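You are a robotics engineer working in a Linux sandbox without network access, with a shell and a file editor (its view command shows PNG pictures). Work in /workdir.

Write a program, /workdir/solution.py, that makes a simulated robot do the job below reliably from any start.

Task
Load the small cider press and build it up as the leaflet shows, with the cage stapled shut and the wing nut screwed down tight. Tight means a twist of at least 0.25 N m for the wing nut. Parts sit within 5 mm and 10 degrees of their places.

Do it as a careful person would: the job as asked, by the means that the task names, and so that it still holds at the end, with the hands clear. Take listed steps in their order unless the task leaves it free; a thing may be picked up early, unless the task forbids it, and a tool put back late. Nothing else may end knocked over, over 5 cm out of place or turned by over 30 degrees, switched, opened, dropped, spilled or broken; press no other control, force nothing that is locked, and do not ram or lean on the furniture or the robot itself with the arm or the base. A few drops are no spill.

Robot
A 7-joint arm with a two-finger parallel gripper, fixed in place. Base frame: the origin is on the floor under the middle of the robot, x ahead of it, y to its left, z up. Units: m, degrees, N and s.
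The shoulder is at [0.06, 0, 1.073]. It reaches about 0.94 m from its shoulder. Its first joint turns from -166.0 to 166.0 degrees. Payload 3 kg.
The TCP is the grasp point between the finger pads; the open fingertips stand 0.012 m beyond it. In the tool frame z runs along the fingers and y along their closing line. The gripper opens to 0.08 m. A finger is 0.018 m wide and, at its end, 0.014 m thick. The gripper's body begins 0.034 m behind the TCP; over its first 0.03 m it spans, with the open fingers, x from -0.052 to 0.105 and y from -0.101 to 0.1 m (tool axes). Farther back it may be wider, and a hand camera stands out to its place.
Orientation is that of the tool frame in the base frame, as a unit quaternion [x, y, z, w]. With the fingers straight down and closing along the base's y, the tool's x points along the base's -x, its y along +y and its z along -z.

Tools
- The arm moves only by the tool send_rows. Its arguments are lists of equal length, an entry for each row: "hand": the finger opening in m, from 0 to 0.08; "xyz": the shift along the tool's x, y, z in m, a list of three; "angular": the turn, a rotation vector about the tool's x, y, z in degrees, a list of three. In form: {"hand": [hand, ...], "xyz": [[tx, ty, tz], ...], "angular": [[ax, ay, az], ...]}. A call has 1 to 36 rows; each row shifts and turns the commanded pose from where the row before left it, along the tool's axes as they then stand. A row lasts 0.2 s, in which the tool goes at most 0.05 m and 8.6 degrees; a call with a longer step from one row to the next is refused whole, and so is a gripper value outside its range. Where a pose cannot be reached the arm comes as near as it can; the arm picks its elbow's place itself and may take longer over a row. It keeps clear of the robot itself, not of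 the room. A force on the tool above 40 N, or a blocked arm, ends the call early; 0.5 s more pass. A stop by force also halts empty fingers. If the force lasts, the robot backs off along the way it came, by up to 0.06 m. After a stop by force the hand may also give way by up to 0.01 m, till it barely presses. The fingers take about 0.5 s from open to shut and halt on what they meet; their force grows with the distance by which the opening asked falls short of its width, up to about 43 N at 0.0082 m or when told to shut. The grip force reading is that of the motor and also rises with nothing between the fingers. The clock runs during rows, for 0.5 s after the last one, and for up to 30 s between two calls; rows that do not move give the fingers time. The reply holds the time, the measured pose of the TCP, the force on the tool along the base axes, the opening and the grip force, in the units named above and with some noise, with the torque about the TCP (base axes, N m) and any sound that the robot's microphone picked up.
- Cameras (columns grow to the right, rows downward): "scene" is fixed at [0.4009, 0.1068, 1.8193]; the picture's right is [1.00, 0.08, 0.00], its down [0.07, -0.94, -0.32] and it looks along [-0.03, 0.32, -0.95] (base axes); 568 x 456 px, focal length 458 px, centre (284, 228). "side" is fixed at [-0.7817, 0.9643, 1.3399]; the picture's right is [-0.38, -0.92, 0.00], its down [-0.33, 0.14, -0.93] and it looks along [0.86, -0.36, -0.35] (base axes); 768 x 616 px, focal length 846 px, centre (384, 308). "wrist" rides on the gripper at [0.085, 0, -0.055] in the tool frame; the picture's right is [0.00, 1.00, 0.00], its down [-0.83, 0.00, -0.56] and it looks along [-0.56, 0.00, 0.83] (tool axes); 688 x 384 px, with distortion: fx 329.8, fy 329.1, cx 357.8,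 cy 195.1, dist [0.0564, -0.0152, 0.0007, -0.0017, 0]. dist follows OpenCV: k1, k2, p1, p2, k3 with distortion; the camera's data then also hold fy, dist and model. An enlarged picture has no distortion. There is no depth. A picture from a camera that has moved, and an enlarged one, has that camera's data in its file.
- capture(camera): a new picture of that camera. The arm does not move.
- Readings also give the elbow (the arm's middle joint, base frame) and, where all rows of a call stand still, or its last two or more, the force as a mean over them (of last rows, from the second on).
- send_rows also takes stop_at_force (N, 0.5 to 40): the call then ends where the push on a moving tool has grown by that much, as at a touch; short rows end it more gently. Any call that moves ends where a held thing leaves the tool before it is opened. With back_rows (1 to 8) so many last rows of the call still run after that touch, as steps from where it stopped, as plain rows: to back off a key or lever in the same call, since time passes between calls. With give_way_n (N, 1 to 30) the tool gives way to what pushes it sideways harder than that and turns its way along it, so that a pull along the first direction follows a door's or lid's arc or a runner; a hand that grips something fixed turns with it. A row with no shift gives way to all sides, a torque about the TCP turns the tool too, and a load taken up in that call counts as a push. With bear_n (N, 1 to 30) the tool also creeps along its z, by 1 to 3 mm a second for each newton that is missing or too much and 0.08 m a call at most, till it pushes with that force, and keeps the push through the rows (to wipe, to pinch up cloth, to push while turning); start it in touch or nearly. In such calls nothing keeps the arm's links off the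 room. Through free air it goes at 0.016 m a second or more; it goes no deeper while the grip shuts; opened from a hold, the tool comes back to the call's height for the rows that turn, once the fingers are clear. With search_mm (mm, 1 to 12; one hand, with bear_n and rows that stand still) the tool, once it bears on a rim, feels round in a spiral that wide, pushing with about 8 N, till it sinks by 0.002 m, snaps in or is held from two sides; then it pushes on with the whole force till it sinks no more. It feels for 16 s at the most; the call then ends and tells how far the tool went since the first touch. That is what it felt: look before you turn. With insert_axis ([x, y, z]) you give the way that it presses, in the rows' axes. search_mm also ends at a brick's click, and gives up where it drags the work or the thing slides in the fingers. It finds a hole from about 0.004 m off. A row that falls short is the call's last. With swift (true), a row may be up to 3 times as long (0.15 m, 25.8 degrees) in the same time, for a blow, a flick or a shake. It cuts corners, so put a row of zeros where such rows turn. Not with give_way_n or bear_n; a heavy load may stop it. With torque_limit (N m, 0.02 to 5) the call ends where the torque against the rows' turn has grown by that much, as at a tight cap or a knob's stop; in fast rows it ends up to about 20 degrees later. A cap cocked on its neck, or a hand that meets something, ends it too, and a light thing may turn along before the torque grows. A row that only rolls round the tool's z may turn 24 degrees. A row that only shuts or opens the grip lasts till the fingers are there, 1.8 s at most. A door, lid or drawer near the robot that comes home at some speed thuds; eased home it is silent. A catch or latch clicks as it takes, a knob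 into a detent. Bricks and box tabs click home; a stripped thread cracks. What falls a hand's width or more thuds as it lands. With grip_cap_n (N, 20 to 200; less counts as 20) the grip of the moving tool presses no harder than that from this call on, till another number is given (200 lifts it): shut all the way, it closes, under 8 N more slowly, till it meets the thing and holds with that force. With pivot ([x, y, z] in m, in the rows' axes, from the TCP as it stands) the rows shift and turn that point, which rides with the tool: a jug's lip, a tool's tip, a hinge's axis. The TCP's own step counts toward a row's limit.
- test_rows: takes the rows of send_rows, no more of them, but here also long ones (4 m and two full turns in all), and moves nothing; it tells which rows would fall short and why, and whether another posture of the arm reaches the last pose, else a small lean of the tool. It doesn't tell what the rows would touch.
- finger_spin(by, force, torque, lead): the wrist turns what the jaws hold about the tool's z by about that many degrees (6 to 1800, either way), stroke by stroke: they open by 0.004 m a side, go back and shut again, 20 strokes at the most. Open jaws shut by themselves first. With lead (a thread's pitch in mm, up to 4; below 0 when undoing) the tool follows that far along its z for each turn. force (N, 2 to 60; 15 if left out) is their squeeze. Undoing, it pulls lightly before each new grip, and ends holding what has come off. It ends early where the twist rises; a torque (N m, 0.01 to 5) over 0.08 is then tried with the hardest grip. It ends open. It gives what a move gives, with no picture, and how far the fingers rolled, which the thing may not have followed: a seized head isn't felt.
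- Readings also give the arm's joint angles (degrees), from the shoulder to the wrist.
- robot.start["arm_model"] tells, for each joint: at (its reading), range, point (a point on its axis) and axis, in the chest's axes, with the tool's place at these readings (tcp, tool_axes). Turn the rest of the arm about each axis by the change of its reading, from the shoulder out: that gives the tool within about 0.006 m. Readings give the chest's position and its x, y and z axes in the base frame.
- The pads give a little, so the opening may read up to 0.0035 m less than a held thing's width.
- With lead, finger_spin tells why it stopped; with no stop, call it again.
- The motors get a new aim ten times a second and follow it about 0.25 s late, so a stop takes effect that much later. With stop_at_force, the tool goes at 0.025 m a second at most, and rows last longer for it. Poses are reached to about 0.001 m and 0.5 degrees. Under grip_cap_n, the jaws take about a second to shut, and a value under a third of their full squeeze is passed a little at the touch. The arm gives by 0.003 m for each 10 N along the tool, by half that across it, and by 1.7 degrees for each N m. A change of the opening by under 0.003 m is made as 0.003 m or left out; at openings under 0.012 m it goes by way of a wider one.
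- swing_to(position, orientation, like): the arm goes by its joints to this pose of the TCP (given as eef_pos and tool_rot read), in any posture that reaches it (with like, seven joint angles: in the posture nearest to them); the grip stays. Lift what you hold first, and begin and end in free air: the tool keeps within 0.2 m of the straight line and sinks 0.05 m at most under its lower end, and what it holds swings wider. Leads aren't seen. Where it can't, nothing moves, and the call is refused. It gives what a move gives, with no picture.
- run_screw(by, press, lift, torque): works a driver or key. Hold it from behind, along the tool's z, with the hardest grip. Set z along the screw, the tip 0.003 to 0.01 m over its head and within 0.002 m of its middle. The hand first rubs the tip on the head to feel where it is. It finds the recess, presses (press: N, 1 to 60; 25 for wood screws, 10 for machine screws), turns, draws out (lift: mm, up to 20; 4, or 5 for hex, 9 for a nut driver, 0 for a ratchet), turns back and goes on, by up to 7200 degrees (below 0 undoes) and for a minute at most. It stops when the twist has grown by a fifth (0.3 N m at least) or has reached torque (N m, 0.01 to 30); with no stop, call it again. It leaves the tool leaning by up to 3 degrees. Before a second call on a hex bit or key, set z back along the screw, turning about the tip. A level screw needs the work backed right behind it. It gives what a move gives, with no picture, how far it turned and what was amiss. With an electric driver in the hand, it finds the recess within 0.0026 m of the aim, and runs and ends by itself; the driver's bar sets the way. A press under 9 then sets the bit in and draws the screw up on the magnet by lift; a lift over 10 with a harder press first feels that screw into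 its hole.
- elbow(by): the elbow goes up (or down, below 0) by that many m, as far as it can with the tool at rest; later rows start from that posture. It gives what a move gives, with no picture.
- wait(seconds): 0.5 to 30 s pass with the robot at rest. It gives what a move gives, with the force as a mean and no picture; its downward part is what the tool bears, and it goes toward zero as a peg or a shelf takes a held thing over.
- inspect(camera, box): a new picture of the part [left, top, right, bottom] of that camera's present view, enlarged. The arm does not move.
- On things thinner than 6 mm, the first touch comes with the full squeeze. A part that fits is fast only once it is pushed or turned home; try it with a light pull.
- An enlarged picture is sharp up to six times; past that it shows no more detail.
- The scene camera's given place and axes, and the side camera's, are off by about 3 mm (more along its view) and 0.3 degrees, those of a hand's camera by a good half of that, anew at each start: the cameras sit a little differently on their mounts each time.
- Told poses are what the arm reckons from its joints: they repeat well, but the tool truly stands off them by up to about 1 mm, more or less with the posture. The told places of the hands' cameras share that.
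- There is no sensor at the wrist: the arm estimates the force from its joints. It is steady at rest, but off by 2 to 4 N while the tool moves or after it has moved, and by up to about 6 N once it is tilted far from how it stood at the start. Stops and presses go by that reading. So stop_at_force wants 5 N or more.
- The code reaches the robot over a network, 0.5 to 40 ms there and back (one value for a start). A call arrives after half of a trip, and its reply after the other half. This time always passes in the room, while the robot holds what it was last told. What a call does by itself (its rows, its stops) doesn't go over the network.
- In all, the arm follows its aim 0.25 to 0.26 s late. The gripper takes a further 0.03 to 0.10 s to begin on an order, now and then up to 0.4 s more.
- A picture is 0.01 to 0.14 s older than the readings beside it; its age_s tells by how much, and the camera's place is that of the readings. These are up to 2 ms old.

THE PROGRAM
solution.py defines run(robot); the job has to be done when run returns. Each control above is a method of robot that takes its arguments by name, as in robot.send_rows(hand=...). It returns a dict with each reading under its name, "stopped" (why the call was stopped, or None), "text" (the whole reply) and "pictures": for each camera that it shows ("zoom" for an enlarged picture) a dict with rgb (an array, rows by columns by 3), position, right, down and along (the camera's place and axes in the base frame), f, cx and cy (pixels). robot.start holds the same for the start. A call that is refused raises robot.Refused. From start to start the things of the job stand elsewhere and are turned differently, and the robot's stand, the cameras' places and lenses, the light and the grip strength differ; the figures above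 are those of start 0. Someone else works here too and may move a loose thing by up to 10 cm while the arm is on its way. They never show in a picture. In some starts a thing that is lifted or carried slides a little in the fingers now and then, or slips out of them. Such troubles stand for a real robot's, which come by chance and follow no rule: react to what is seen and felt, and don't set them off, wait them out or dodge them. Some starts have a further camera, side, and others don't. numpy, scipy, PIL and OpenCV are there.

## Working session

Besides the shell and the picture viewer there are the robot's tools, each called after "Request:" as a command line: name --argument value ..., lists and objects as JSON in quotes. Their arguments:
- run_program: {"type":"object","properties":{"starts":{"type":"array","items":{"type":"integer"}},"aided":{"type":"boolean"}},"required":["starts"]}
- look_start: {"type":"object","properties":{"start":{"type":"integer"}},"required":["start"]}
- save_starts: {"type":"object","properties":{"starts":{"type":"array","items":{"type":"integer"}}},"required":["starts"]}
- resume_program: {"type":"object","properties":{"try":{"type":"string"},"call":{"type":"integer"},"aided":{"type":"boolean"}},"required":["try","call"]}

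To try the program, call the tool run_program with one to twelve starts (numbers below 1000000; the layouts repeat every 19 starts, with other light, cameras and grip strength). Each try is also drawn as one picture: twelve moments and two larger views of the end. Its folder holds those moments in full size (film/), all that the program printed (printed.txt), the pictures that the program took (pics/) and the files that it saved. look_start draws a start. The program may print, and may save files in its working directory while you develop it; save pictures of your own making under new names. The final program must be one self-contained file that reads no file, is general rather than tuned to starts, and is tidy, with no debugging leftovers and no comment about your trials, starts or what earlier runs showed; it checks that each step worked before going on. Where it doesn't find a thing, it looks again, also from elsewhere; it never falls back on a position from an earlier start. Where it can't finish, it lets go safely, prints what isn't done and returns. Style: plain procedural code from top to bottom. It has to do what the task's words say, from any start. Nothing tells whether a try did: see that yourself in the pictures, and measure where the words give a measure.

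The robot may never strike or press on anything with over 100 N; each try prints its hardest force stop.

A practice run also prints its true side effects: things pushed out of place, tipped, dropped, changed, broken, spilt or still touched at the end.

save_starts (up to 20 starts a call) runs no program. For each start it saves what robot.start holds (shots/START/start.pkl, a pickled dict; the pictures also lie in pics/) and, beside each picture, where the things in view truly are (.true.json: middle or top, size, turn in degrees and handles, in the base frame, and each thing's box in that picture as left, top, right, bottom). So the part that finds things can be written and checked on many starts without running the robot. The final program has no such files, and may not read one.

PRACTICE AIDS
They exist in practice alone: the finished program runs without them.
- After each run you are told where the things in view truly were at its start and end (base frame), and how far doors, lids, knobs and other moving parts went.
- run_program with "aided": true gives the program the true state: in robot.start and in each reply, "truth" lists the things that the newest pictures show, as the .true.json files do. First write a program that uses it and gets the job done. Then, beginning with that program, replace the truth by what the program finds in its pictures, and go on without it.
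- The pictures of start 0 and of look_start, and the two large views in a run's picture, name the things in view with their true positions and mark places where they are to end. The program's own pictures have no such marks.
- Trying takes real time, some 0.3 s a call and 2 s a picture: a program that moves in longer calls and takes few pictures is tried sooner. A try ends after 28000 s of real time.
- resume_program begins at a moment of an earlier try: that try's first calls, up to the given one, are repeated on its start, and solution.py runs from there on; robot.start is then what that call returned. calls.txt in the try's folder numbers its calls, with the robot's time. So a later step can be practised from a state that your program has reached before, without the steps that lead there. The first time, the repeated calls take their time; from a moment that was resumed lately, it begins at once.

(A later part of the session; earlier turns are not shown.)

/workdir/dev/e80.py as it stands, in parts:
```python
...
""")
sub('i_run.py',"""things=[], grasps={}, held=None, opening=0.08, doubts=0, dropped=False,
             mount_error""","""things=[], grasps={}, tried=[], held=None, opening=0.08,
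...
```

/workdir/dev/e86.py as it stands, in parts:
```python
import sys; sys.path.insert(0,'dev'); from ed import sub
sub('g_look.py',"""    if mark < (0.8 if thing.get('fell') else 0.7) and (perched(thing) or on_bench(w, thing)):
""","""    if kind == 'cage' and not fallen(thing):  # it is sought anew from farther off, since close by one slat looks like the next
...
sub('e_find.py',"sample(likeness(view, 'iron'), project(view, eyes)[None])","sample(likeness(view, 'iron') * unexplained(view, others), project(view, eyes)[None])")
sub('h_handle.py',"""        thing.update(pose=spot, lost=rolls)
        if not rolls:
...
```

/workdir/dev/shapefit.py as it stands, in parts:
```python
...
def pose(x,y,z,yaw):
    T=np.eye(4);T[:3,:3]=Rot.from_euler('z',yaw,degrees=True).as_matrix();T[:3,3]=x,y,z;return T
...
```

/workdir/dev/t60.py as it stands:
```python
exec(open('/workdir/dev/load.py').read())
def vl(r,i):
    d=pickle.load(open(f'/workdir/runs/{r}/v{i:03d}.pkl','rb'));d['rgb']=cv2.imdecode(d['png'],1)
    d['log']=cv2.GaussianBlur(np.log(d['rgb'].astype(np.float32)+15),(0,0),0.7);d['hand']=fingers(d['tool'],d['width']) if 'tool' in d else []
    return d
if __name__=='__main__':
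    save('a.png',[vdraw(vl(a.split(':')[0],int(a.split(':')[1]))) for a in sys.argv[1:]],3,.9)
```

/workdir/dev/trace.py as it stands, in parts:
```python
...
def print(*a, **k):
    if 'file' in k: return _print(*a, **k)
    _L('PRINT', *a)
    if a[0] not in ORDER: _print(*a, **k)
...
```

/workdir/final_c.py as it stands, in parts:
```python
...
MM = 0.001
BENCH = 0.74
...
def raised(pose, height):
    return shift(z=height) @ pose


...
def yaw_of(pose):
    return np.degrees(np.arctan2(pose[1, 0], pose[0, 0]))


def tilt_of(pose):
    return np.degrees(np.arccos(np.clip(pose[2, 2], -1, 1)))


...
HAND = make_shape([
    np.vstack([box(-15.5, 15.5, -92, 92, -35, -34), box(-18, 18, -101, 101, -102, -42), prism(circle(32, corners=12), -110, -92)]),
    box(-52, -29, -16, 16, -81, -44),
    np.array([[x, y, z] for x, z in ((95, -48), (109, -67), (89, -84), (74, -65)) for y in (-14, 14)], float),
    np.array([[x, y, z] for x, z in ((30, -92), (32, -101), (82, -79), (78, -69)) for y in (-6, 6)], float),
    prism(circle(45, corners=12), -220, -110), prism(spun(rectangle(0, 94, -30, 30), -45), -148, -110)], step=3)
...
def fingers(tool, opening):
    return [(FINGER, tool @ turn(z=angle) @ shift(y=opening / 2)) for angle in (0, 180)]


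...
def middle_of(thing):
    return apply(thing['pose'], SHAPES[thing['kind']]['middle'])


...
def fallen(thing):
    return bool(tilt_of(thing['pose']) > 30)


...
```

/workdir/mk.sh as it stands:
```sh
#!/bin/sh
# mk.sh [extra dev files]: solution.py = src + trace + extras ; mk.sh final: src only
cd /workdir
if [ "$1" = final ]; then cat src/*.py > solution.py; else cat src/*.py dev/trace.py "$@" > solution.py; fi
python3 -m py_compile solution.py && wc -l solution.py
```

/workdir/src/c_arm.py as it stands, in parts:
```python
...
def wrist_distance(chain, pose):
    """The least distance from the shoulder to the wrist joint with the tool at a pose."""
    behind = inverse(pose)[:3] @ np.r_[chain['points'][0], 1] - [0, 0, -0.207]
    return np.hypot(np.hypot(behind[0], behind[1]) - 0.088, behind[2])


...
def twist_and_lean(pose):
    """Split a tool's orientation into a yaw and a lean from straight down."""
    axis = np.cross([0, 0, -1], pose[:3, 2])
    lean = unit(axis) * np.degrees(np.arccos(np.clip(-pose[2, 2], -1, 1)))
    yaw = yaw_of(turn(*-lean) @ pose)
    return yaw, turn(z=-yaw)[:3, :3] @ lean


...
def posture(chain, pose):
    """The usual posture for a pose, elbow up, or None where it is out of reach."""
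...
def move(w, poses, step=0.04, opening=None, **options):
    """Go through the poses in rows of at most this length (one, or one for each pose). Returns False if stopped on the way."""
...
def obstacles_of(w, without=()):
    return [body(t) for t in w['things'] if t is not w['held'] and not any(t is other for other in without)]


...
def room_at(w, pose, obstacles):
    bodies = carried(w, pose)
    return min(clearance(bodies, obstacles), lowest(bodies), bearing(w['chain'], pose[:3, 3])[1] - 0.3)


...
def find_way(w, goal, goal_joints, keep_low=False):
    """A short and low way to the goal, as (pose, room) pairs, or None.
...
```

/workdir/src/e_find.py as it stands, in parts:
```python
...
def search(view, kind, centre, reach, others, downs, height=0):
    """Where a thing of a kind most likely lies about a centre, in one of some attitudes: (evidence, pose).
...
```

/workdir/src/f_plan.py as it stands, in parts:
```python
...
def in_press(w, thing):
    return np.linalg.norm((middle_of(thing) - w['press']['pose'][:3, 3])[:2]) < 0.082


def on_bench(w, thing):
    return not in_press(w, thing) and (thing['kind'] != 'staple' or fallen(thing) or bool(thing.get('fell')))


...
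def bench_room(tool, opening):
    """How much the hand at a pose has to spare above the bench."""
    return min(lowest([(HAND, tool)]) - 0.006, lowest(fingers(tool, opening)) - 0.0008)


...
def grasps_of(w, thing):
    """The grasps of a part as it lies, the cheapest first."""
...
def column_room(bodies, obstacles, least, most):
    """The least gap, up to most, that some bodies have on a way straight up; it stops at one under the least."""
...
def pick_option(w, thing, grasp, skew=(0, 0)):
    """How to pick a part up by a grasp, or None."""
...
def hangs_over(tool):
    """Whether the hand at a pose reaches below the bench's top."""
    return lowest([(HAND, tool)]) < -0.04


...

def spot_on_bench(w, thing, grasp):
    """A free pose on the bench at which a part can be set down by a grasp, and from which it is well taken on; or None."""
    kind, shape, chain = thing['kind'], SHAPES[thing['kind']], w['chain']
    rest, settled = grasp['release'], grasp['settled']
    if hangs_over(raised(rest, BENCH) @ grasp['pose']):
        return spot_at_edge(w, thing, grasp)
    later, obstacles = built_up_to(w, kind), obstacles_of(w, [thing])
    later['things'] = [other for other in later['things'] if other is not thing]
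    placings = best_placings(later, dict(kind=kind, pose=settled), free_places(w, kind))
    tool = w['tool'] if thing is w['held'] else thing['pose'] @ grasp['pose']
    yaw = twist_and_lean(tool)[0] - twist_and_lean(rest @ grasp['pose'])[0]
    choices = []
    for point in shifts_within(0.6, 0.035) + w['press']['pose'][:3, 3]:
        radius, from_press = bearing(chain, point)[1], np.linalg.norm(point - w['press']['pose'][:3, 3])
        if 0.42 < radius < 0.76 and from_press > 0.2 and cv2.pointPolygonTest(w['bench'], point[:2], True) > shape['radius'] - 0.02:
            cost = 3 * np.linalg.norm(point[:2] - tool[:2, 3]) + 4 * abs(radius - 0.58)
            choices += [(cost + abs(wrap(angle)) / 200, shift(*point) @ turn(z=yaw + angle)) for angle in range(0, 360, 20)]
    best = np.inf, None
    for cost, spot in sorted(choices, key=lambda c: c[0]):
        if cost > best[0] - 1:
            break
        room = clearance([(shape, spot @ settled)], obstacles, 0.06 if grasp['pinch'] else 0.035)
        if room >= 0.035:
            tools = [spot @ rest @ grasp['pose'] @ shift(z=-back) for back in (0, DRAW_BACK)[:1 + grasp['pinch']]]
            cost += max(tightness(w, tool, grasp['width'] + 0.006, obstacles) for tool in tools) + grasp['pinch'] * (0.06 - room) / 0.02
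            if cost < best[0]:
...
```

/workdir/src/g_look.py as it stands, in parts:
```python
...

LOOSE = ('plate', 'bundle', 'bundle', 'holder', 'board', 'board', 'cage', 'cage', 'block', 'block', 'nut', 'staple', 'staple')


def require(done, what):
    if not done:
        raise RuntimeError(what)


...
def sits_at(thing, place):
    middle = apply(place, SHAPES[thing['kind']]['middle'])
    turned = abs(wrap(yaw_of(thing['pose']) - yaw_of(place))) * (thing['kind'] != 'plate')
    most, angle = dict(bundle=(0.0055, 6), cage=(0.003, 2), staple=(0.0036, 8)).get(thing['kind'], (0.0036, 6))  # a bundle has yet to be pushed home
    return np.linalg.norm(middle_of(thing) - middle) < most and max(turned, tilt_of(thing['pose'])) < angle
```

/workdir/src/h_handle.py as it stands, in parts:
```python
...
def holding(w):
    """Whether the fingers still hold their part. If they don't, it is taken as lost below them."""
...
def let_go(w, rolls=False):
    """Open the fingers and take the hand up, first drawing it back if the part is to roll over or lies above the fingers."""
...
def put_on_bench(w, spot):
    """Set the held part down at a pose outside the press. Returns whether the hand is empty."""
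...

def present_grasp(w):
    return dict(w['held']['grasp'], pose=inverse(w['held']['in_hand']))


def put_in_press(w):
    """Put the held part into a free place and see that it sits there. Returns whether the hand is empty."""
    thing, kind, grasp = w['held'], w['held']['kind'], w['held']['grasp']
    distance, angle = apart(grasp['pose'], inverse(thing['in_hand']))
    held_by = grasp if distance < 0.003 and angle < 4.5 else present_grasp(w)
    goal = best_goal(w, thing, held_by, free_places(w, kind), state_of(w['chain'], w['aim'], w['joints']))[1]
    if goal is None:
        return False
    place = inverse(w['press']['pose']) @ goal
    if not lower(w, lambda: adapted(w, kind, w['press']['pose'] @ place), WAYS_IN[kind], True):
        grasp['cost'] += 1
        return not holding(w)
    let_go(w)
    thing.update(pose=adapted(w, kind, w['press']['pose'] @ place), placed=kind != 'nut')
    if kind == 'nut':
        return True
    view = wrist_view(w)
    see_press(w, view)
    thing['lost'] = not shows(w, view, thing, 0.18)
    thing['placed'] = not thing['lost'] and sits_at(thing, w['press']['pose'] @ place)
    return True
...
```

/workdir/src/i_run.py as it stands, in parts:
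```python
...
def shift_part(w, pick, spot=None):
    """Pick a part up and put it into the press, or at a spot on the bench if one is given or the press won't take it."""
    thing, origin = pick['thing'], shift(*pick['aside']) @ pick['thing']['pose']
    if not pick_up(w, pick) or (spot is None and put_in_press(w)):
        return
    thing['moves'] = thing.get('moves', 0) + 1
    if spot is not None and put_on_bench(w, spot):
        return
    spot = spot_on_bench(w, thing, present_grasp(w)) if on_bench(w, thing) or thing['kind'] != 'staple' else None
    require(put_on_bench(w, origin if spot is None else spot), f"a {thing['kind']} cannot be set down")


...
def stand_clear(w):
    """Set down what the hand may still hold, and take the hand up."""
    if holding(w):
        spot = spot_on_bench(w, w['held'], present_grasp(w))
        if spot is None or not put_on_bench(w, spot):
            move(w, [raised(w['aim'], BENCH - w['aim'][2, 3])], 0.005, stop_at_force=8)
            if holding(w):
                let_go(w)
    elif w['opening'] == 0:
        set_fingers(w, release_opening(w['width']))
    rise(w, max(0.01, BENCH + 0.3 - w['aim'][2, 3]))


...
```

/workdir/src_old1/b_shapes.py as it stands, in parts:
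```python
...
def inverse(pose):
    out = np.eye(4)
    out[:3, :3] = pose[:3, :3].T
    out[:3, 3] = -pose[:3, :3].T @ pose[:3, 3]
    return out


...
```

```bash
cd /workdir && export OMP_NUM_THREADS=1 OPENBLAS_NUM_THREADS=1 && cat > dev/t74.py <<'E'
exec(open('/workdir/dev/t60.py').read().split("if __name__")[0])
import time
np.set_printoptions(precision=3,suppress=True)
w=pickle.load(open('runs/078_start127/w218.pkl','rb'));w['grasps']={}
t=[t for t in w['things'] if t['kind']=='board' and not t.get('placed')][0]
O=obstacles_of(w,[t])
for g in grasps_of(w,t)[:60]:
    tool=t['pose']@g['pose']
    r=[(round(column_room([(HAND,tool)],O,-1,.009)/MM,1),round(column_room(fingers(tool,g['width']+s),O,-1,.003)/MM,1)) for s,_ in g['spares']]
    print((g['pose'][:3,3]/MM).round(),g['lean'],round(yaw_of(g['pose'])),r,pick_option(w,t,g) is not None, round(wrist_distance(w['chain'],tool),3))
E
python3 dev/t74.py; ls runs/078_start128/*.pkl | grep -v '/v'; sed -n '/^\[197 /,$p' runs/078_start128/log.txt | grep '  \. ' | cut -c1-170
```

```text
[ 0. 25. 32.] 0 0 [(np.float64(-22.9), np.float64(-7.2)), (np.float64(-22.9), np.float64(-8.0))] False 0.502
[ 0. 25. 32.] 0 180 [(np.float64(-22.9), np.float64(-7.2)), (np.float64(-22.9), np.float64(-8.0))] False 0.502
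[ 0. 25. 32.] 9 0 [(np.float64(-15.1), np.float64(-6.9)), (np.float64(-15.1), np.float64(-8.0))] False 0.508
[ 0. 25. 32.] 9 180 [(np.float64(-22.1), np.float64(-7.3)), (np.float64(-22.1), np.float64(-7.1))] False 0.497
[ 0. 25. 32.] 17 0 [(np.float64(-7.2), np.float64(-6.9)), (np.float64(-7.2), np.float64(-6.5))] False 0.515
[ 0. 25. 32.] 17 180 [(np.float64(-14.8), np.float64(-7.4)), (np.float64(-14.8), np.float64(-7.9))] False 0.495
[ 0. 25. 32.] -9 0 [(np.float64(-22.1), np.float64(-7.3)), (np.float64(-22.1), np.float64(-7.1))] False 0.497
[ 0. 25. 32.] -9 180 [(np.float64(-15.1), np.float64(-6.9)), (np.float64(-15.1), np.float64(-8.0))] False 0.508
[ 0. 25. 32.] 24 0 [(np.float64(-2.6), np.float64(-6.7)), (np.float64(-2.6), np.float64(-6.6))] False 0.521
[ 0. 25. 32.] 24 180 [(np.float64(-9.5), np.float64(-7.0)), (np.float64(-9.5), np.float64(-7.9))] False 0.494
[-19.  25.  32.] 0 0 [(np.float64(-5.5), np.float64(-1.9)), (np.float64(-5.5), np.float64(-0.0))] False 0.505
[-19.  25.  32.] 0 180 [(np.float64(-5.5), np.float64(-1.9)), (np.float64(-5.5), np.float64(-0.0))] False 0.505
[19. 25. 32.] 0 0 [(np.float64(-12.9), np.float64(-1.8)), (np.float64(-12.9), np.float64(-0.9))] False 0.499
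[19. 25. 32.] 0 180 [(np.float64(-12.9), np.float64(-1.8)), (np.float64(-12.9), np.float64(-0.9))] False 0.499
[ 0. 25. 32.] -17 0 [(np.float64(-14.8), np.float64(-7.4)), (np.float64(-14.8), np.float64(-7.9))] False 0.495
[ 0. 25. 32.] -17 180 [(np.float64(-7.2), np.float64(-6.9)), (np.float64(-7.2), np.float64(-6.5))] False 0.515
[ 0. 25. 32.] 31 0 [(np.float64(0.2), np.float64(-6.4)), (np.float64(0.2), np.float64(-6.7))] False 0.529
[ 0. 25. 32.] 31 180 [(np.float64(-5.6), np.float64(-6.9)), (np.float64(-5.6), np.float64(-7.0))] False 0.494
[ 0. 25. 32.] -24 0 [(np.float64(-9.5), np.float64(-7.0)), (np.float64(-9.5), np.float64(-7.9))] False 0.494
[ 0. 25. 32.] -24 180 [(np.float64(-2.6), np.float64(-6.7)), (np.float64(-2.6), np.float64(-6.6))] False 0.521
[-19.  25.  32.] 9 0 [(np.float64(4.1), np.float64(-1.9)), (np.float64(4.1), np.float64(0.1))] False 0.512
[-19.  25.  32.] 9 180 [(np.float64(-15.1), np.float64(-2.3)), (np.float64(-15.1), np.float64(-0.9))] False 0.5
[19. 25. 32.] 9 0 [(np.float64(-22.1), np.float64(-6.0)), (np.float64(-22.1), np.float64(-5.1))] False 0.504
[19. 25. 32.] 9 180 [(np.float64(-3.5), np.float64(-1.7)), (np.float64(-3.5), np.float64(-1.0))] False 0.495
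[ 0. 25. 32.] 38 0 [(np.float64(-4.2), np.float64(-6.1)), (np.float64(-4.2), np.float64(-6.7))] False 0.537
[ 0. 25. 32.] 38 180 [(np.float64(-2.0), np.float64(-6.9)), (np.float64(-2.0), np.float64(-6.9))] False 0.495
[ 0. 25. 32.] -31 0 [(np.float64(-5.6), np.float64(-6.9)), (np.float64(-5.6), np.float64(-7.0))] False 0.494
[ 0. 25. 32.] -31 180 [(np.float64(1.8), np.float64(-6.4)), (np.float64(1.8), np.float64(-6.7))] False 0.529
[-19.  25.  32.] 17 0 [(9.0, np.float64(-1.9)), (9.0, np.float64(0.1))] False 0.52
[-19.  25.  32.] 17 180 [(np.float64(-23.7), np.float64(-3.0)), (np.float64(-23.7), np.float64(-2.4))] False 0.496
[19. 25. 32.] 17 0 [(np.float64(-23.6), np.float64(-5.5)), (np.float64(-23.6), np.float64(-7.6))] False 0.51
[19. 25. 32.] 17 180 [(np.float64(4.4), np.float64(-1.9)), (np.float64(4.4), np.float64(-2.0))] False 0.494
[-32.  25.  32.] 0 0 [(np.float64(6.7), np.float64(-6.9)), (np.float64(6.7), np.float64(-5.4))] False 0.508
[-32.  25.  32.] 0 180 [(np.float64(1.9), np.float64(-6.9)), (np.float64(1.9), np.float64(-5.4))] False 0.508
[32. 25. 32.] 0 0 [(np.float64(-0.7), np.float64(-6.4)), (np.float64(-0.7), np.float64(-3.4))] False 0.497
[32. 25. 32.] 0 180 [(np.float64(-0.7), np.float64(-6.4)), (np.float64(-0.7), np.float64(-3.4))] False 0.497
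[ 0. 25. 32.] 45 0 [(np.float64(-4.9), np.float64(-5.9)), (np.float64(-4.9), np.float64(-6.7))] False 0.546
[ 0. 25. 32.] 45 180 [(np.float64(-5.1), np.float64(-6.9)), (np.float64(-5.1), np.float64(-5.9))] False 0.498
[-19.  25.  32.] -9 0 [(np.float64(-15.1), np.float64(-2.3)), (np.float64(-15.1), np.float64(-0.9))] False 0.5
[-19.  25.  32.] -9 180 [(np.float64(1.8), np.float64(-1.9)), (np.float64(1.8), np.float64(0.1))] False 0.512
[19. 25. 32.] -9 0 [(np.float64(-3.5), np.float64(-1.7)), (np.float64(-3.5), np.float64(-1.0))] False 0.495
[19. 25. 32.] -9 180 [(np.float64(-22.1), np.float64(-6.0)), (np.float64(-22.1), np.float64(-5.1))] False 0.504
[ 0. 25. 32.] -38 0 [(np.float64(-1.2), np.float64(-6.9)), (np.float64(-1.2), np.float64(-6.9))] False 0.495
[ 0. 25. 32.] -38 180 [(np.float64(1.9), np.float64(-6.1)), (np.float64(1.9), np.float64(-6.7))] False 0.537
[-19.  25.  32.] 24 0 [(np.float64(7.1), np.float64(-1.9)), (np.float64(7.1), np.float64(0.0))] False 0.527
[-19.  25.  32.] 24 180 [(np.float64(-24.1), np.float64(-5.9)), (np.float64(-24.1), np.float64(-4.6))] False 0.495
[19. 25. 32.] 24 0 [(np.float64(-19.8), np.float64(-6.6)), (np.float64(-19.8), np.float64(-7.8))] False 0.516
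[19. 25. 32.] 24 180 [(np.float64(5.0), np.float64(-2.6)), (np.float64(5.0), np.float64(-2.7))] False 0.494
[ 0. 25. 32.] 52 0 [(np.float64(-4.9), np.float64(-5.8)), (np.float64(-4.9), np.float64(-6.7))] False 0.555
[ 0. 25. 32.] 52 -180 [(np.float64(-5.2), np.float64(-6.9)), (np.float64(-5.2), np.float64(-5.9))] False 0.502
[-32.  25.  32.] 9 0 [(9.0, np.float64(-6.9)), (9.0, np.float64(-5.4))] False 0.515
[-32.  25.  32.] 9 180 [(np.float64(-3.6), np.float64(-6.9)), (np.float64(-3.6), np.float64(-5.4))] False 0.501
[32. 25. 32.] 9 0 [(np.float64(-10.5), np.float64(-6.4)), (np.float64(-10.5), np.float64(-3.4))] False 0.502
[32. 25. 32.] 9 180 [(9.0, np.float64(-6.2)), (9.0, np.float64(-3.3))] False 0.495
[-19.  25.  32.] -17 0 [(np.float64(-23.7), np.float64(-3.0)), (np.float64(-23.7), np.float64(-2.4))] False 0.496
[-19.  25.  32.] -17 180 [(np.float64(1.9), np.float64(-1.9)), (np.float64(1.9), np.float64(0.1))] False 0.52
[19. 25. 32.] -17 0 [(np.float64(1.9), np.float64(-1.9)), (np.float64(1.9), np.float64(-2.0))] False 0.494
[19. 25. 32.] -17 180 [(np.float64(-23.6), np.float64(-5.5)), (np.float64(-23.6), np.float64(-7.6))] False 0.51
[ 0. 25. 32.] -45 0 [(np.float64(1.9), np.float64(-6.9)), (np.float64(1.9), np.float64(-5.9))] False 0.498
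[ 0. 25. 32.] -45 180 [(np.float64(2.8), np.float64(-5.9)), (np.float64(2.8), np.float64(-6.7))] False 0.546
runs/078_start128/fail185.pkl
runs/078_start128/fail201.pkl
runs/078_start128/w026.pkl
runs/078_start128/w046.pkl
runs/078_start128/w066.pkl
runs/078_start128/w092.pkl
runs/078_start128/w114.pkl
runs/078_start128/w133.pkl
runs/078_start128/w154.pkl
runs/078_start128/w173.pkl
runs/078_start128/w186.pkl
runs/078_start128/w190.pkl
[198 454s]   . 6 rows err [-0.1  0.2  0.5] 0.2 z 47.2 F [ 1.9 -0.3  1.9] M [-0.2   0.1   0.28] w 0.042 q [ 17  64   3  64  40  83 -87]
[199 455s]   . 1 rows err [0.4 0.2 1.5] 0.4 z 48.2 F [1.29 0.01 2.85] M [0.07 0.11 0.12] w 0.0111 q [ 17  64   3  64  40  83 -87]
[200 458s]   . 7 rows err [-0.1  0.2  1. ] 0.2 z 80.7 F [ 0.1  0.1 -1.8] M [ 0.23  0.22 -0.05] w 0.0111 q [ 16  60   3  66  40  84 -86]
[202 477s]   . 1 rows err [ 0.7 -0.2  1.5] 0.2 z 69.4 F [ 2.6  0.6 -0.1] M [0.13 0.15 0.16] w 0.0111 q [ 16  65   3  59  39  90 -83]
[204 497s]   . 14 rows err [ 3.6 -0.9 51. ] 1.4 z 51.0 F [ 0.   1.  -0.5] M [0.   0.03 0.04] w 0.0111 q [ 16  67   4  58  38  88 -84]
[205 498s]   . 1 rows err [-0.4  0.1 -0.2] 0.2 z 50.8 F [-0.09  1.15 -0.43] M [-0.09  0.04  0.15] w 0.0151 q [ 16  67   4  58  38  88 -84]
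[206 499s]   . 1 rows err [-0.4  0.  -0.2] 0.2 z 50.8 F [-0.25  1.24 -0.4 ] M [-0.11  0.04  0.15] w 0.0151 q [ 16  67   4  58  38  88 -84]
[207 499s]   . 5 rows err [-0.3 -0.1 -0.1] 0.0 z 75.9 F [ 0.5  0.1 -1.4] M [ 0.08 -0.02 -0.09] w 0.0151 q [ 16  64   4  60  38  88 -83]
[208 500s]   . 3 rows err [-0.4  0.  -0.4] 0.0 z 120.6 F [-0.9 -0.6 -0.2] M [ 0.04  0.03 -0.16] w 0.0151 q [ 15  59   4  63  38  90 -81]
[209 501s]   . 5 rows err [ 0.4 -0.2  0.2] 0.0 z 146.2 F [ 1.3 -0.3 -1.2] M [0.1  0.32 0.06] w 0.0151 q [ 15  56   4  63  38  92 -80]
[210 502s]   . 8 rows err [ 0.7 -0.7 -0.6] 0.1 z 299.4 F [-0.2 -0.4 -0.7] M [0.2  0.17 0.1 ] w 0.0151 q [ 13  48   7  58  38 103 -71]
```

```bash
cd /workdir && cat > dev/t75.py <<'E'
import glob,re,numpy as np,collections
D=collections.defaultdict(list)
for f in sorted(glob.glob('runs/0[5-9]*_start*/log.txt')):
    for l in open(f):
        m=re.search(r'PRINT (\w+) (True|False) \[\s*(\S+)\s+(\S+)\s+(\S+)\s*\] (\S+)',l)
        if m:D[m[1]].append((float(m[3]),float(m[4]),float(m[6]),f[5:18]))
for k,v in D.items():
    a=np.array([x[:3] for x in v]);ok=np.hypot(a[:,0],a[:,1])<8;d=np.hypot(a[ok,0],a[ok,1])
    print(k,len(a),'mean',a[ok].mean(0).round(2),'sd',a[ok].std(0).round(2),'pct',np.percentile(d,[50,90,99]).round(1),sorted([(round(np.hypot(x[0],x[1]),1),x[3]) for x in v if np.hypot(x[0],x[1])<8])[-4:])
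E
python3 dev/t75.py; grep survey runs/078_start*/log.txt | sed 's/\[.pr.*mount//' 
```

```text
bundle 173 mean [-0.04  1.98 -0.  ] sd [0.63 1.52 0.6 ] pct [1.8 3.8 7.8] [(np.float64(5.1), '077_start8/lo'), (np.float64(7.7), '072_start2/lo'), (np.float64(7.9), '069_start6/lo'), (np.float64(8.0), '069_start11/l')]
cage 154 mean [0.   0.75 0.07] sd [0.67 0.63 0.39] pct [1.  1.6 2.6] [(np.float64(2.3), '051_start65/l'), (np.float64(2.4), '068_start13/l'), (np.float64(2.8), '077_start2/lo'), (np.float64(3.9), '072_start10/l')]
staple 159 mean [-0.04  0.21  0.28] sd [0.8  1.14 2.46] pct [1.  1.9 5. ] [(np.float64(4.5), '075_start15/l'), (np.float64(5.0), '075_start15/l'), (np.float64(5.0), '075_start15/l'), (np.float64(5.1), '075_start15/l')]
board 143 mean [-0.04  0.69  0.01] sd [1.11 0.57 0.34] pct [1.1 1.8 4.3] [(np.float64(3.8), '078_start127/'), (np.float64(4.0), '078_start127/'), (np.float64(4.5), '076_start3/lo'), (np.float64(5.3), '076_start3/lo')]
block 141 mean [ 0.01 -0.26 -0.05] sd [0.97 0.76 1.31] pct [0.8 1.6 2.8] [(np.float64(2.6), '052_start77/l'), (np.float64(2.7), '076_start9/lo'), (np.float64(2.9), '076_start4/lo'), (np.float64(7.1), '072_start10/l')]
plate 64 mean [ 0.05 -0.01 -0.51] sd [0.51 0.42 3.06] pct [0.4 0.8 2. ] [(np.float64(1.0), '078_start125/'), (np.float64(1.1), '078_start129/'), (np.float64(1.4), '077_start2/lo'), (np.float64(3.1), '076_start4/lo')]
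runs/078_start123/log.txt:[25 110s] survey  [ 0.7 -0.6 -2.2] [-0.1  0.   0. ]
runs/078_start124/log.txt:[27 101s] survey  [ 2.4 -0.2 -0.1] [ 0.  -0.1 -0.1]
runs/078_start125/log.txt:[30 97s] survey  [ 0.2  0.4 -2. ] [-0.1 -0.  -0. ]
runs/078_start126/log.txt:[27 99s] survey  [-0.1  0.   1.9] [-0.   0.1  0. ]
runs/078_start127/log.txt:[29 99s] survey  [-0.7 -0.3  0.7] [-0.1 -0.1 -0. ]
runs/078_start128/log.txt:[26 121s] survey  [-0.3 -0.6 -0.4] [-0.1  0.   0. ]
runs/078_start129/log.txt:[30 162s] survey  [ 1.  -2.3 -2.9] [ 0.  0. -0.]
runs/078_start130/log.txt:[33 92s] survey  [-1.7 -1.2  3.4] [ 0.2 -0.1 -0. ]
runs/078_start131/log.txt:[28 65s] survey  [ 0.8 -1.1 -1.3] [-0.   0.1  0. ]
runs/078_start132/log.txt:[31 107s] survey  [-1.7 -0.3  1.1] [-0.  -0.1  0. ]
runs/078_start133/log.txt:[28 131s] survey  [ 0.2 -1.7  2.5] [-0.  -0.1 -0. ]
runs/078_start134/log.txt:[33 98s] survey  [-0.5  0.7 -1.9] [-0.2  0.   0. ]
```

```bash
cd /workdir && export OMP_NUM_THREADS=1 OPENBLAS_NUM_THREADS=1 && cat > dev/t76.py <<'E'
exec(open('/workdir/dev/t60.py').read().split("if __name__")[0])
import time
np.set_printoptions(precision=3,suppress=True)
w,(goal,)=pickle.load(open('runs/078_start128/fail201.pkl','rb'));w['grasps']={}
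O=obstacles_of(w)
print('aim',w['aim'][:3,3],twist_and_lean(w['aim']),'goal',goal[:3,3],twist_and_lean(goal))
print('posture',posture(w['chain'],goal),wrist_distance(w['chain'],goal),'now',w['joints'],wrist_distance(w['chain'],w['aim']))
for h in (0,.01,.02,.04,.07,.1):print(h,room_at(w,raised(w['aim'],h),O),room_at(w,raised(goal,h),O),posture(w['chain'],raised(goal,h)),posture(w['chain'],raised(goal,-h)))
t=w['held'];print(t['grasp']['release'],t['grasp']['later'])
for x in w['things']:print(x['kind'],middle_of(x),x.get('placed'))
E
python3 dev/t76.py; python3 dev/t60.py 078_start128:44 078_start128:45 078_start128:46 078_start128:47 078_start128:48
```

```text
aim [0.659 0.336 0.82 ] (np.float64(-90.89750820563653), array([-36.543,  33.12 ,   0.   ])) goal [0.574 0.251 0.812] (np.float64(-51.72409263570685), array([44.181, 30.746,  0.   ]))
posture None 0.4218706483381841 now [ 16.3  59.8   3.   66.3  39.6  84.  -86.1] 0.6736403300256704
0 0.01035165824996765 0.02 None None
0.01 0.017217008147429012 0.02 None None
0.02 0.02 0.02 None None
0.04 0.02 0.02 [  15.614   23.07     3.422  128.728  101.289   40.877 -200.487] None
0.07 0.02 0.02 [  16.035   18.793    3.134  130.209   98.45    40.574 -196.251] None
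0.1 0.02 0.02 [  16.4     14.658    2.862  131.405   95.316   40.375 -191.746] None
[[ 1.    -0.     0.    -0.   ]
 [-0.     0.6    0.8   -0.033]
 [-0.    -0.8    0.6    0.045]
 [ 0.     0.     0.     1.   ]] 2.562679181652196
press [0.385 0.527 0.84 ] None
leaflet [0.572 0.764 0.875] None
plate [0.576 0.104 0.751] None
bundle [0.365 0.506 0.815] True
holder [0.109 0.605 0.753] None
board [0.411 0.553 0.864] True
cage [0.366 0.507 0.83 ] True
cage [0.412 0.554 0.83 ] True
block [0.212 0.48  0.75 ] None
block [0.702 0.365 0.75 ] None
nut [0.649 0.478 0.755] None
bundle [0.411 0.554 0.815] True
staple [0.444 0.477 0.871] True
staple [0.336 0.584 0.87 ] True
board [0.641 0.353 0.753] False
```

View /workdir/a.png

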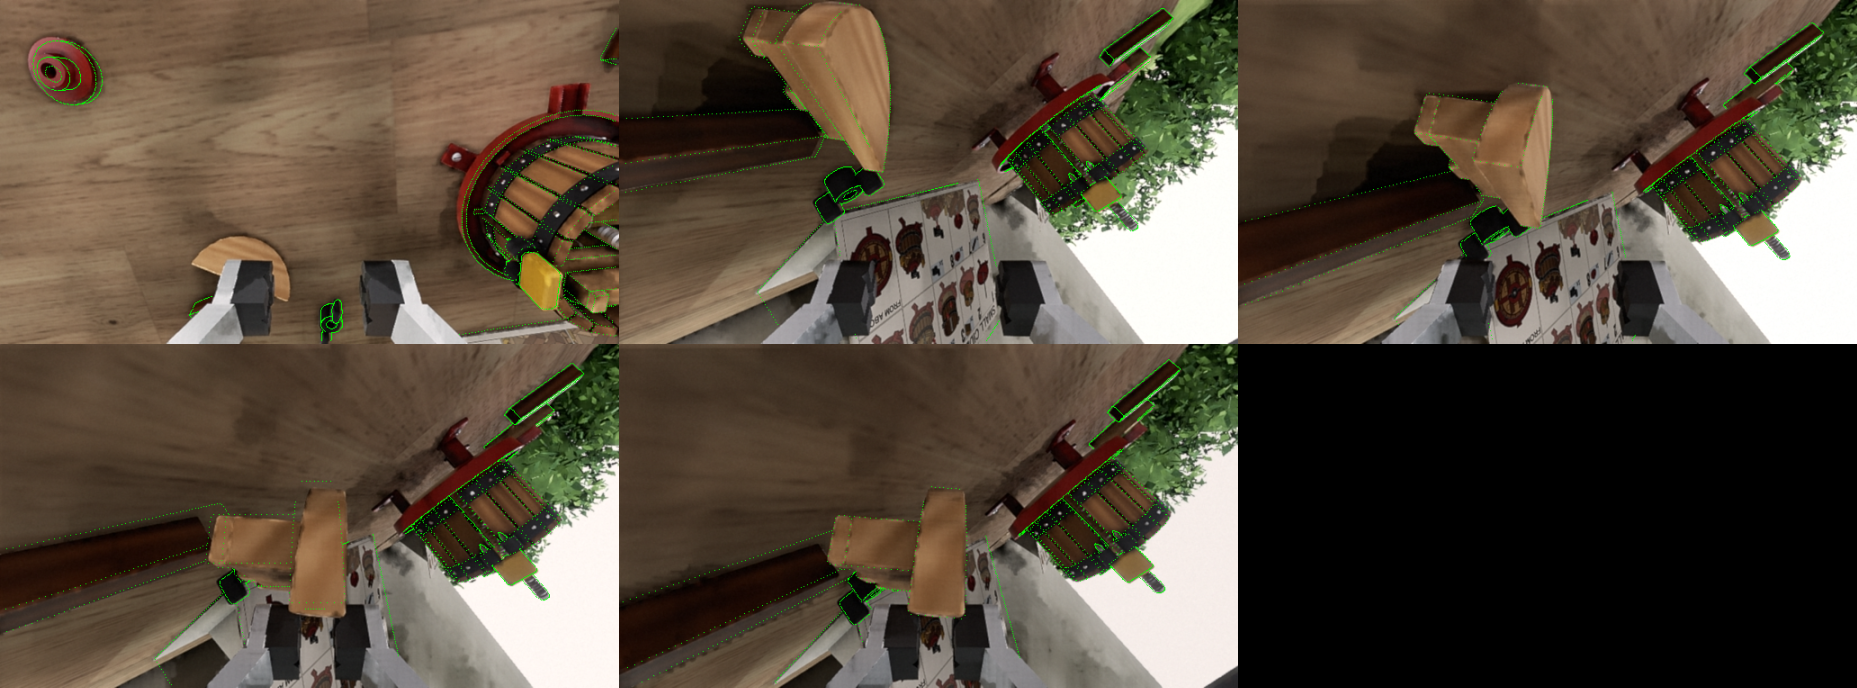

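```bash
cd /workdir && export OMP_NUM_THREADS=1 OPENBLAS_NUM_THREADS=1 && cat > dev/t77.py <<'E'
import glob,re,collections
C=collections.Counter();N=collections.Counter()
for f in sorted(glob.glob('runs/0[3-9]*_start*/log.txt')):
    T=open(f).read()
    if 'LAB' in T: continue
    k=None
    for l in T.split('\n'):
        m=re.search(r'== pick (\w+)',l)
        if m:k=m[1];N[k]+=1
        if 'left the tool' in l:C[k]+=1
print(C,N)
E
python3 dev/t77.py; cat > dev/t78.py <<'E'
exec(open('/workdir/dev/t60.py').read().split("if __name__")[0])
import time
np.set_printoptions(precision=3,suppress=True)
w,(goal,)=pickle.load(open('runs/078_start128/fail201.pkl','rb'));w['grasps']={}
t=w['held'];g=present_grasp(w)
print(bench_room(raised(g['release'],BENCH)@g['pose'],g['width']+.006),bench_room(raised(g['release'],BENCH)@t['grasp']['pose'],g['width']+.006))
t0=time.time();s=spot_on_bench(w,t,g);print(s,time.time()-t0)
if s is not None:
    tool=raised(s,.022)@g['pose'];j=posture(w['chain'],tool);print(j,len(find_way(w,tool,j)))
E
python3 dev/t78.py
```

```text
Counter({'cage': 8, 'bundle': 6, 'plate': 6, 'staple': 5, 'nut': 2, 'board': 2, 'block': 1}) Counter({'cage': 198, 'board': 190, 'bundle': 183, 'staple': 157, 'block': 138, 'nut': 78, 'plate': 64})
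-0.006777297135826749 0.0019999399580557017
None 5.327109098434448
```

```bash
cd /workdir && export OMP_NUM_THREADS=1 OPENBLAS_NUM_THREADS=1 && cat > /tmp/e3.py <<'E'
import sys; sys.path.insert(0,'dev'); from ed import sub
sub('h_handle.py','''def present_grasp(w):
    return dict(w['held']['grasp'], pose=inverse(w['held']['in_hand']))
''','''def present_grasp(w):
    """The grasp by which the part is seen to be held. It is let go higher up if the hand would now meet the bench first."""
    grasp = dict(w['held']['grasp'], pose=inverse(w['held']['in_hand']))
    tool = raised(grasp['release'], BENCH) @ grasp['pose']
    lack = 0 if hangs_over(tool) else max(0, 0.0002 - bench_room(tool, grasp['width'] + 0.006))
    return dict(grasp, release=raised(grasp['release'], lack))


def set_down(w, origin=None):
    """Empty the hand: at a free spot on the bench, or else where the part came from, or else on whatever is below it."""
    thing = w['held']
    from_holder = origin is not None and thing['kind'] == 'staple' and not (fallen(thing) or thing.get('fell') or in_press(w, thing))
    for _ in range(0 if from_holder else 2):
        spot = spot_on_bench(w, thing, present_grasp(w))
        if spot is None:
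            break
        if put_on_bench(w, spot):
            return
    if origin is None or not put_on_bench(w, origin):
        move(w, [raised(w['aim'], BENCH - w['aim'][2, 3])], 0.005, stop_at_force=8)
        if holding(w):
            let_go(w)
            thing['lost'] = w['dropped'] = True
''')
sub('i_run.py','''    if spot is not None and put_on_bench(w, spot):
        return
    spot = spot_on_bench(w, thing, present_grasp(w)) if on_bench(w, thing) or thing['kind'] != 'staple' else None
    require(put_on_bench(w, origin if spot is None else spot), f"a {thing['kind']} cannot be set down")
''','''    if spot is None or not put_on_bench(w, spot):
        set_down(w, origin)
''')
sub('i_run.py','''        spot = spot_on_bench(w, w['held'], present_grasp(w))
        if spot is None or not put_on_bench(w, spot):
            move(w, [raised(w['aim'], BENCH - w['aim'][2, 3])], 0.005, stop_at_force=8)
            if holding(w):
                let_go(w)
''','''        set_down(w)
''')
E
python3 /tmp/e3.py; python3 dev/t78.py; grep -n "def on_bench" -A2 src/f_plan.py
```

```text
0.00019999999999998318 0.008977237093882434
[[-0.58   0.489  0.652  0.531]
 [-0.815 -0.348 -0.464  0.335]
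 [-0.    -0.8    0.6    0.792]
 [ 0.     0.     0.     1.   ]] 1.424501657485962
[  41.75    25.277   -5.023  130.122 -145.187   31.042  109.926] 21
78:def on_bench(w, thing):
79-    return not in_press(w, thing) and (thing['kind'] != 'staple' or fallen(thing) or bool(thing.get('fell')))
80-
```

```bash
cd /workdir && export OMP_NUM_THREADS=1 OPENBLAS_NUM_THREADS=1 && cat > /tmp/e4.py <<'E'
import sys; sys.path.insert(0,'dev'); from ed import sub
sub('h_handle.py','''    thing = w['held']
    from_holder = origin is not None and thing['kind'] == 'staple' and not (fallen(thing) or thing.get('fell') or in_press(w, thing))
    for _ in range(0 if from_holder else 2):
        spot = spot_on_bench(w, thing, present_grasp(w))
        if spot is None:
            break
        if put_on_bench(w, spot):
            return
''','''    thing, failed = w['held'], []
    for _ in range(3 if origin is None or thing['kind'] != 'staple' or on_bench(w, thing) else 0):
        spot = spot_on_bench(w, thing, present_grasp(w), failed)
        if spot is None:
            break
        if put_on_bench(w, spot):
            return
        failed.append(spot)
''')
sub('f_plan.py','''def spot_on_bench(w, thing, grasp):
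    """A free pose on the bench at which a part can be set down by a grasp, and from which it is well taken on; or None."""''','''def spot_on_bench(w, thing, grasp, shunned=()):
    """A free pose on the bench, away from some shunned ones, at which a part can be set down by a grasp and well taken on; or None."""''')
sub('f_plan.py','''            cost = 3 * np.linalg.norm(point[:2] - tool[:2, 3]) + 4 * abs(radius - 0.58)
''','''            cost = 3 * np.linalg.norm(point[:2] - tool[:2, 3]) + 4 * abs(radius - 0.58)
            cost += 10 * sum(np.linalg.norm(point[:2] - pose[:2, 3]) < 0.1 for pose in shunned)
''')
sub('g_look.py','''    most, angle = dict(bundle=(0.0055, 6), cage=(0.003, 2), staple=(0.0036, 8)).get(thing['kind'], (0.0036, 6))  # a bundle has yet to be pushed home
    return np.linalg.norm(middle_of(thing) - middle) < most and max(turned, tilt_of(thing['pose'])) < angle''','''    most, angle = SITS_WITHIN.get(thing['kind'], (3.6, 6))
    return np.linalg.norm(middle_of(thing) - middle) < most * MM and max(turned, tilt_of(thing['pose'])) < angle''')
sub('g_look.py',''''nut', 'staple', 'staple')
''',''''nut', 'staple', 'staple')
SITS_WITHIN = dict(bundle=(5.5, 6), cage=(3, 2), staple=(3.6, 8), board=(4.5, 6))  # mm and degrees; a bundle has yet to be pushed home
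''')
E
python3 /tmp/e4.py; python3 dev/t78.py; cat rs.py; cat dev/p_*.py | head -30; ls dev | tr '\n' ' '
```

```text
0.00019999999999998318 0.008977237093882434
[[-0.58   0.489  0.652  0.531]
 [-0.815 -0.348 -0.464  0.335]
 [-0.    -0.8    0.6    0.792]
 [ 0.     0.     0.     1.   ]] 1.300022840499878
[  41.75    25.277   -5.023  130.122 -145.187   31.042  109.926] 21
#!/usr/bin/env python3
# rs.py RUN CALL [extra files]: build solution.py that goes on from runs/RUN*/wCALL.pkl
import sys,glob,pickle,base64,zlib,os
w=pickle.load(open(sorted(glob.glob(f'/workdir/runs/{sys.argv[1]}*/w{int(sys.argv[2]):03d}.pkl'),key=len)[0],'rb'))
w['lens']={k:dict(v,rgb=getattr(v['rgb'],'shape',v['rgb'])) for k,v in w['lens'].items()}
open('/tmp/state.py','w').write('_STATE = %r\n_S["n"] = %d\n'%(base64.b64encode(zlib.compress(pickle.dumps(w))),int(sys.argv[2])))
os.system('/workdir/mk.sh /tmp/state.py dev/resume.py '+' '.join(sys.argv[3:]))

SLIP_P = 0.45
LAB=[('board',(0,.73,.68))]*4

SLIP_P = 0.4
SLIP_KINDS = ('board', 'block', 'plate', 'nut')

SLIP_P = 0.4
SLIP_KINDS = ('staple', 'board', 'block', 'plate', 'nut', 'cage')

SLIP_P = 0.4
SLIP_KINDS = ORDER[1:]
calib.pkl colour.py e80.py e81.py e82.py e83.py e84.py e85.py e86.py e87.py ed.py fixed.pkl lab.py lg.sh load.py m2.py mounts.pkl p_all.py p_board.py p_late.py p_mid.py p_nob.py press.pkl resume.py say.py shapefit.py t1.py t10.py t11.py t12.py t13.py t14.py t15.py t16.py t17.py t18.py t19.py t2.py t20.py t21.py t22.py t23.py t24.py t25.py t26.py t27.py t28.py t29.py t3.py t30.py t31.py t32.py t33.py t34.py t35.py t36.py t37.py t38.py t39.py t4.py t40.py t41.py t42.py t43.py t44.py t45.py t46.py t47.py t48.py t49.py t5.py t50.py t51.py t52.py t53.py t54.py t55.py t56.py t57.py t58.py t59.py t6.py t60.py t61.py t62.py t63.py t64.py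 t65.py t66.py t67.py t7.py t70.py t71.py t72.py t73.py t74.py t75.py t76.py t77.py t78.py t8.py t9.py t_collect.py trace.py x_drag.py x_drop.py x_edge.py x_elbow.py x_nopress.py x_rest.py x_screw.py x_slip.py x_tip.py x_window.py 
```

```bash
cd /workdir && ./mk.sh dev/p_all.py dev/x_slip.py && cat dev/p_all.py
```

```text
2415 solution.py

SLIP_P = 0.45
```

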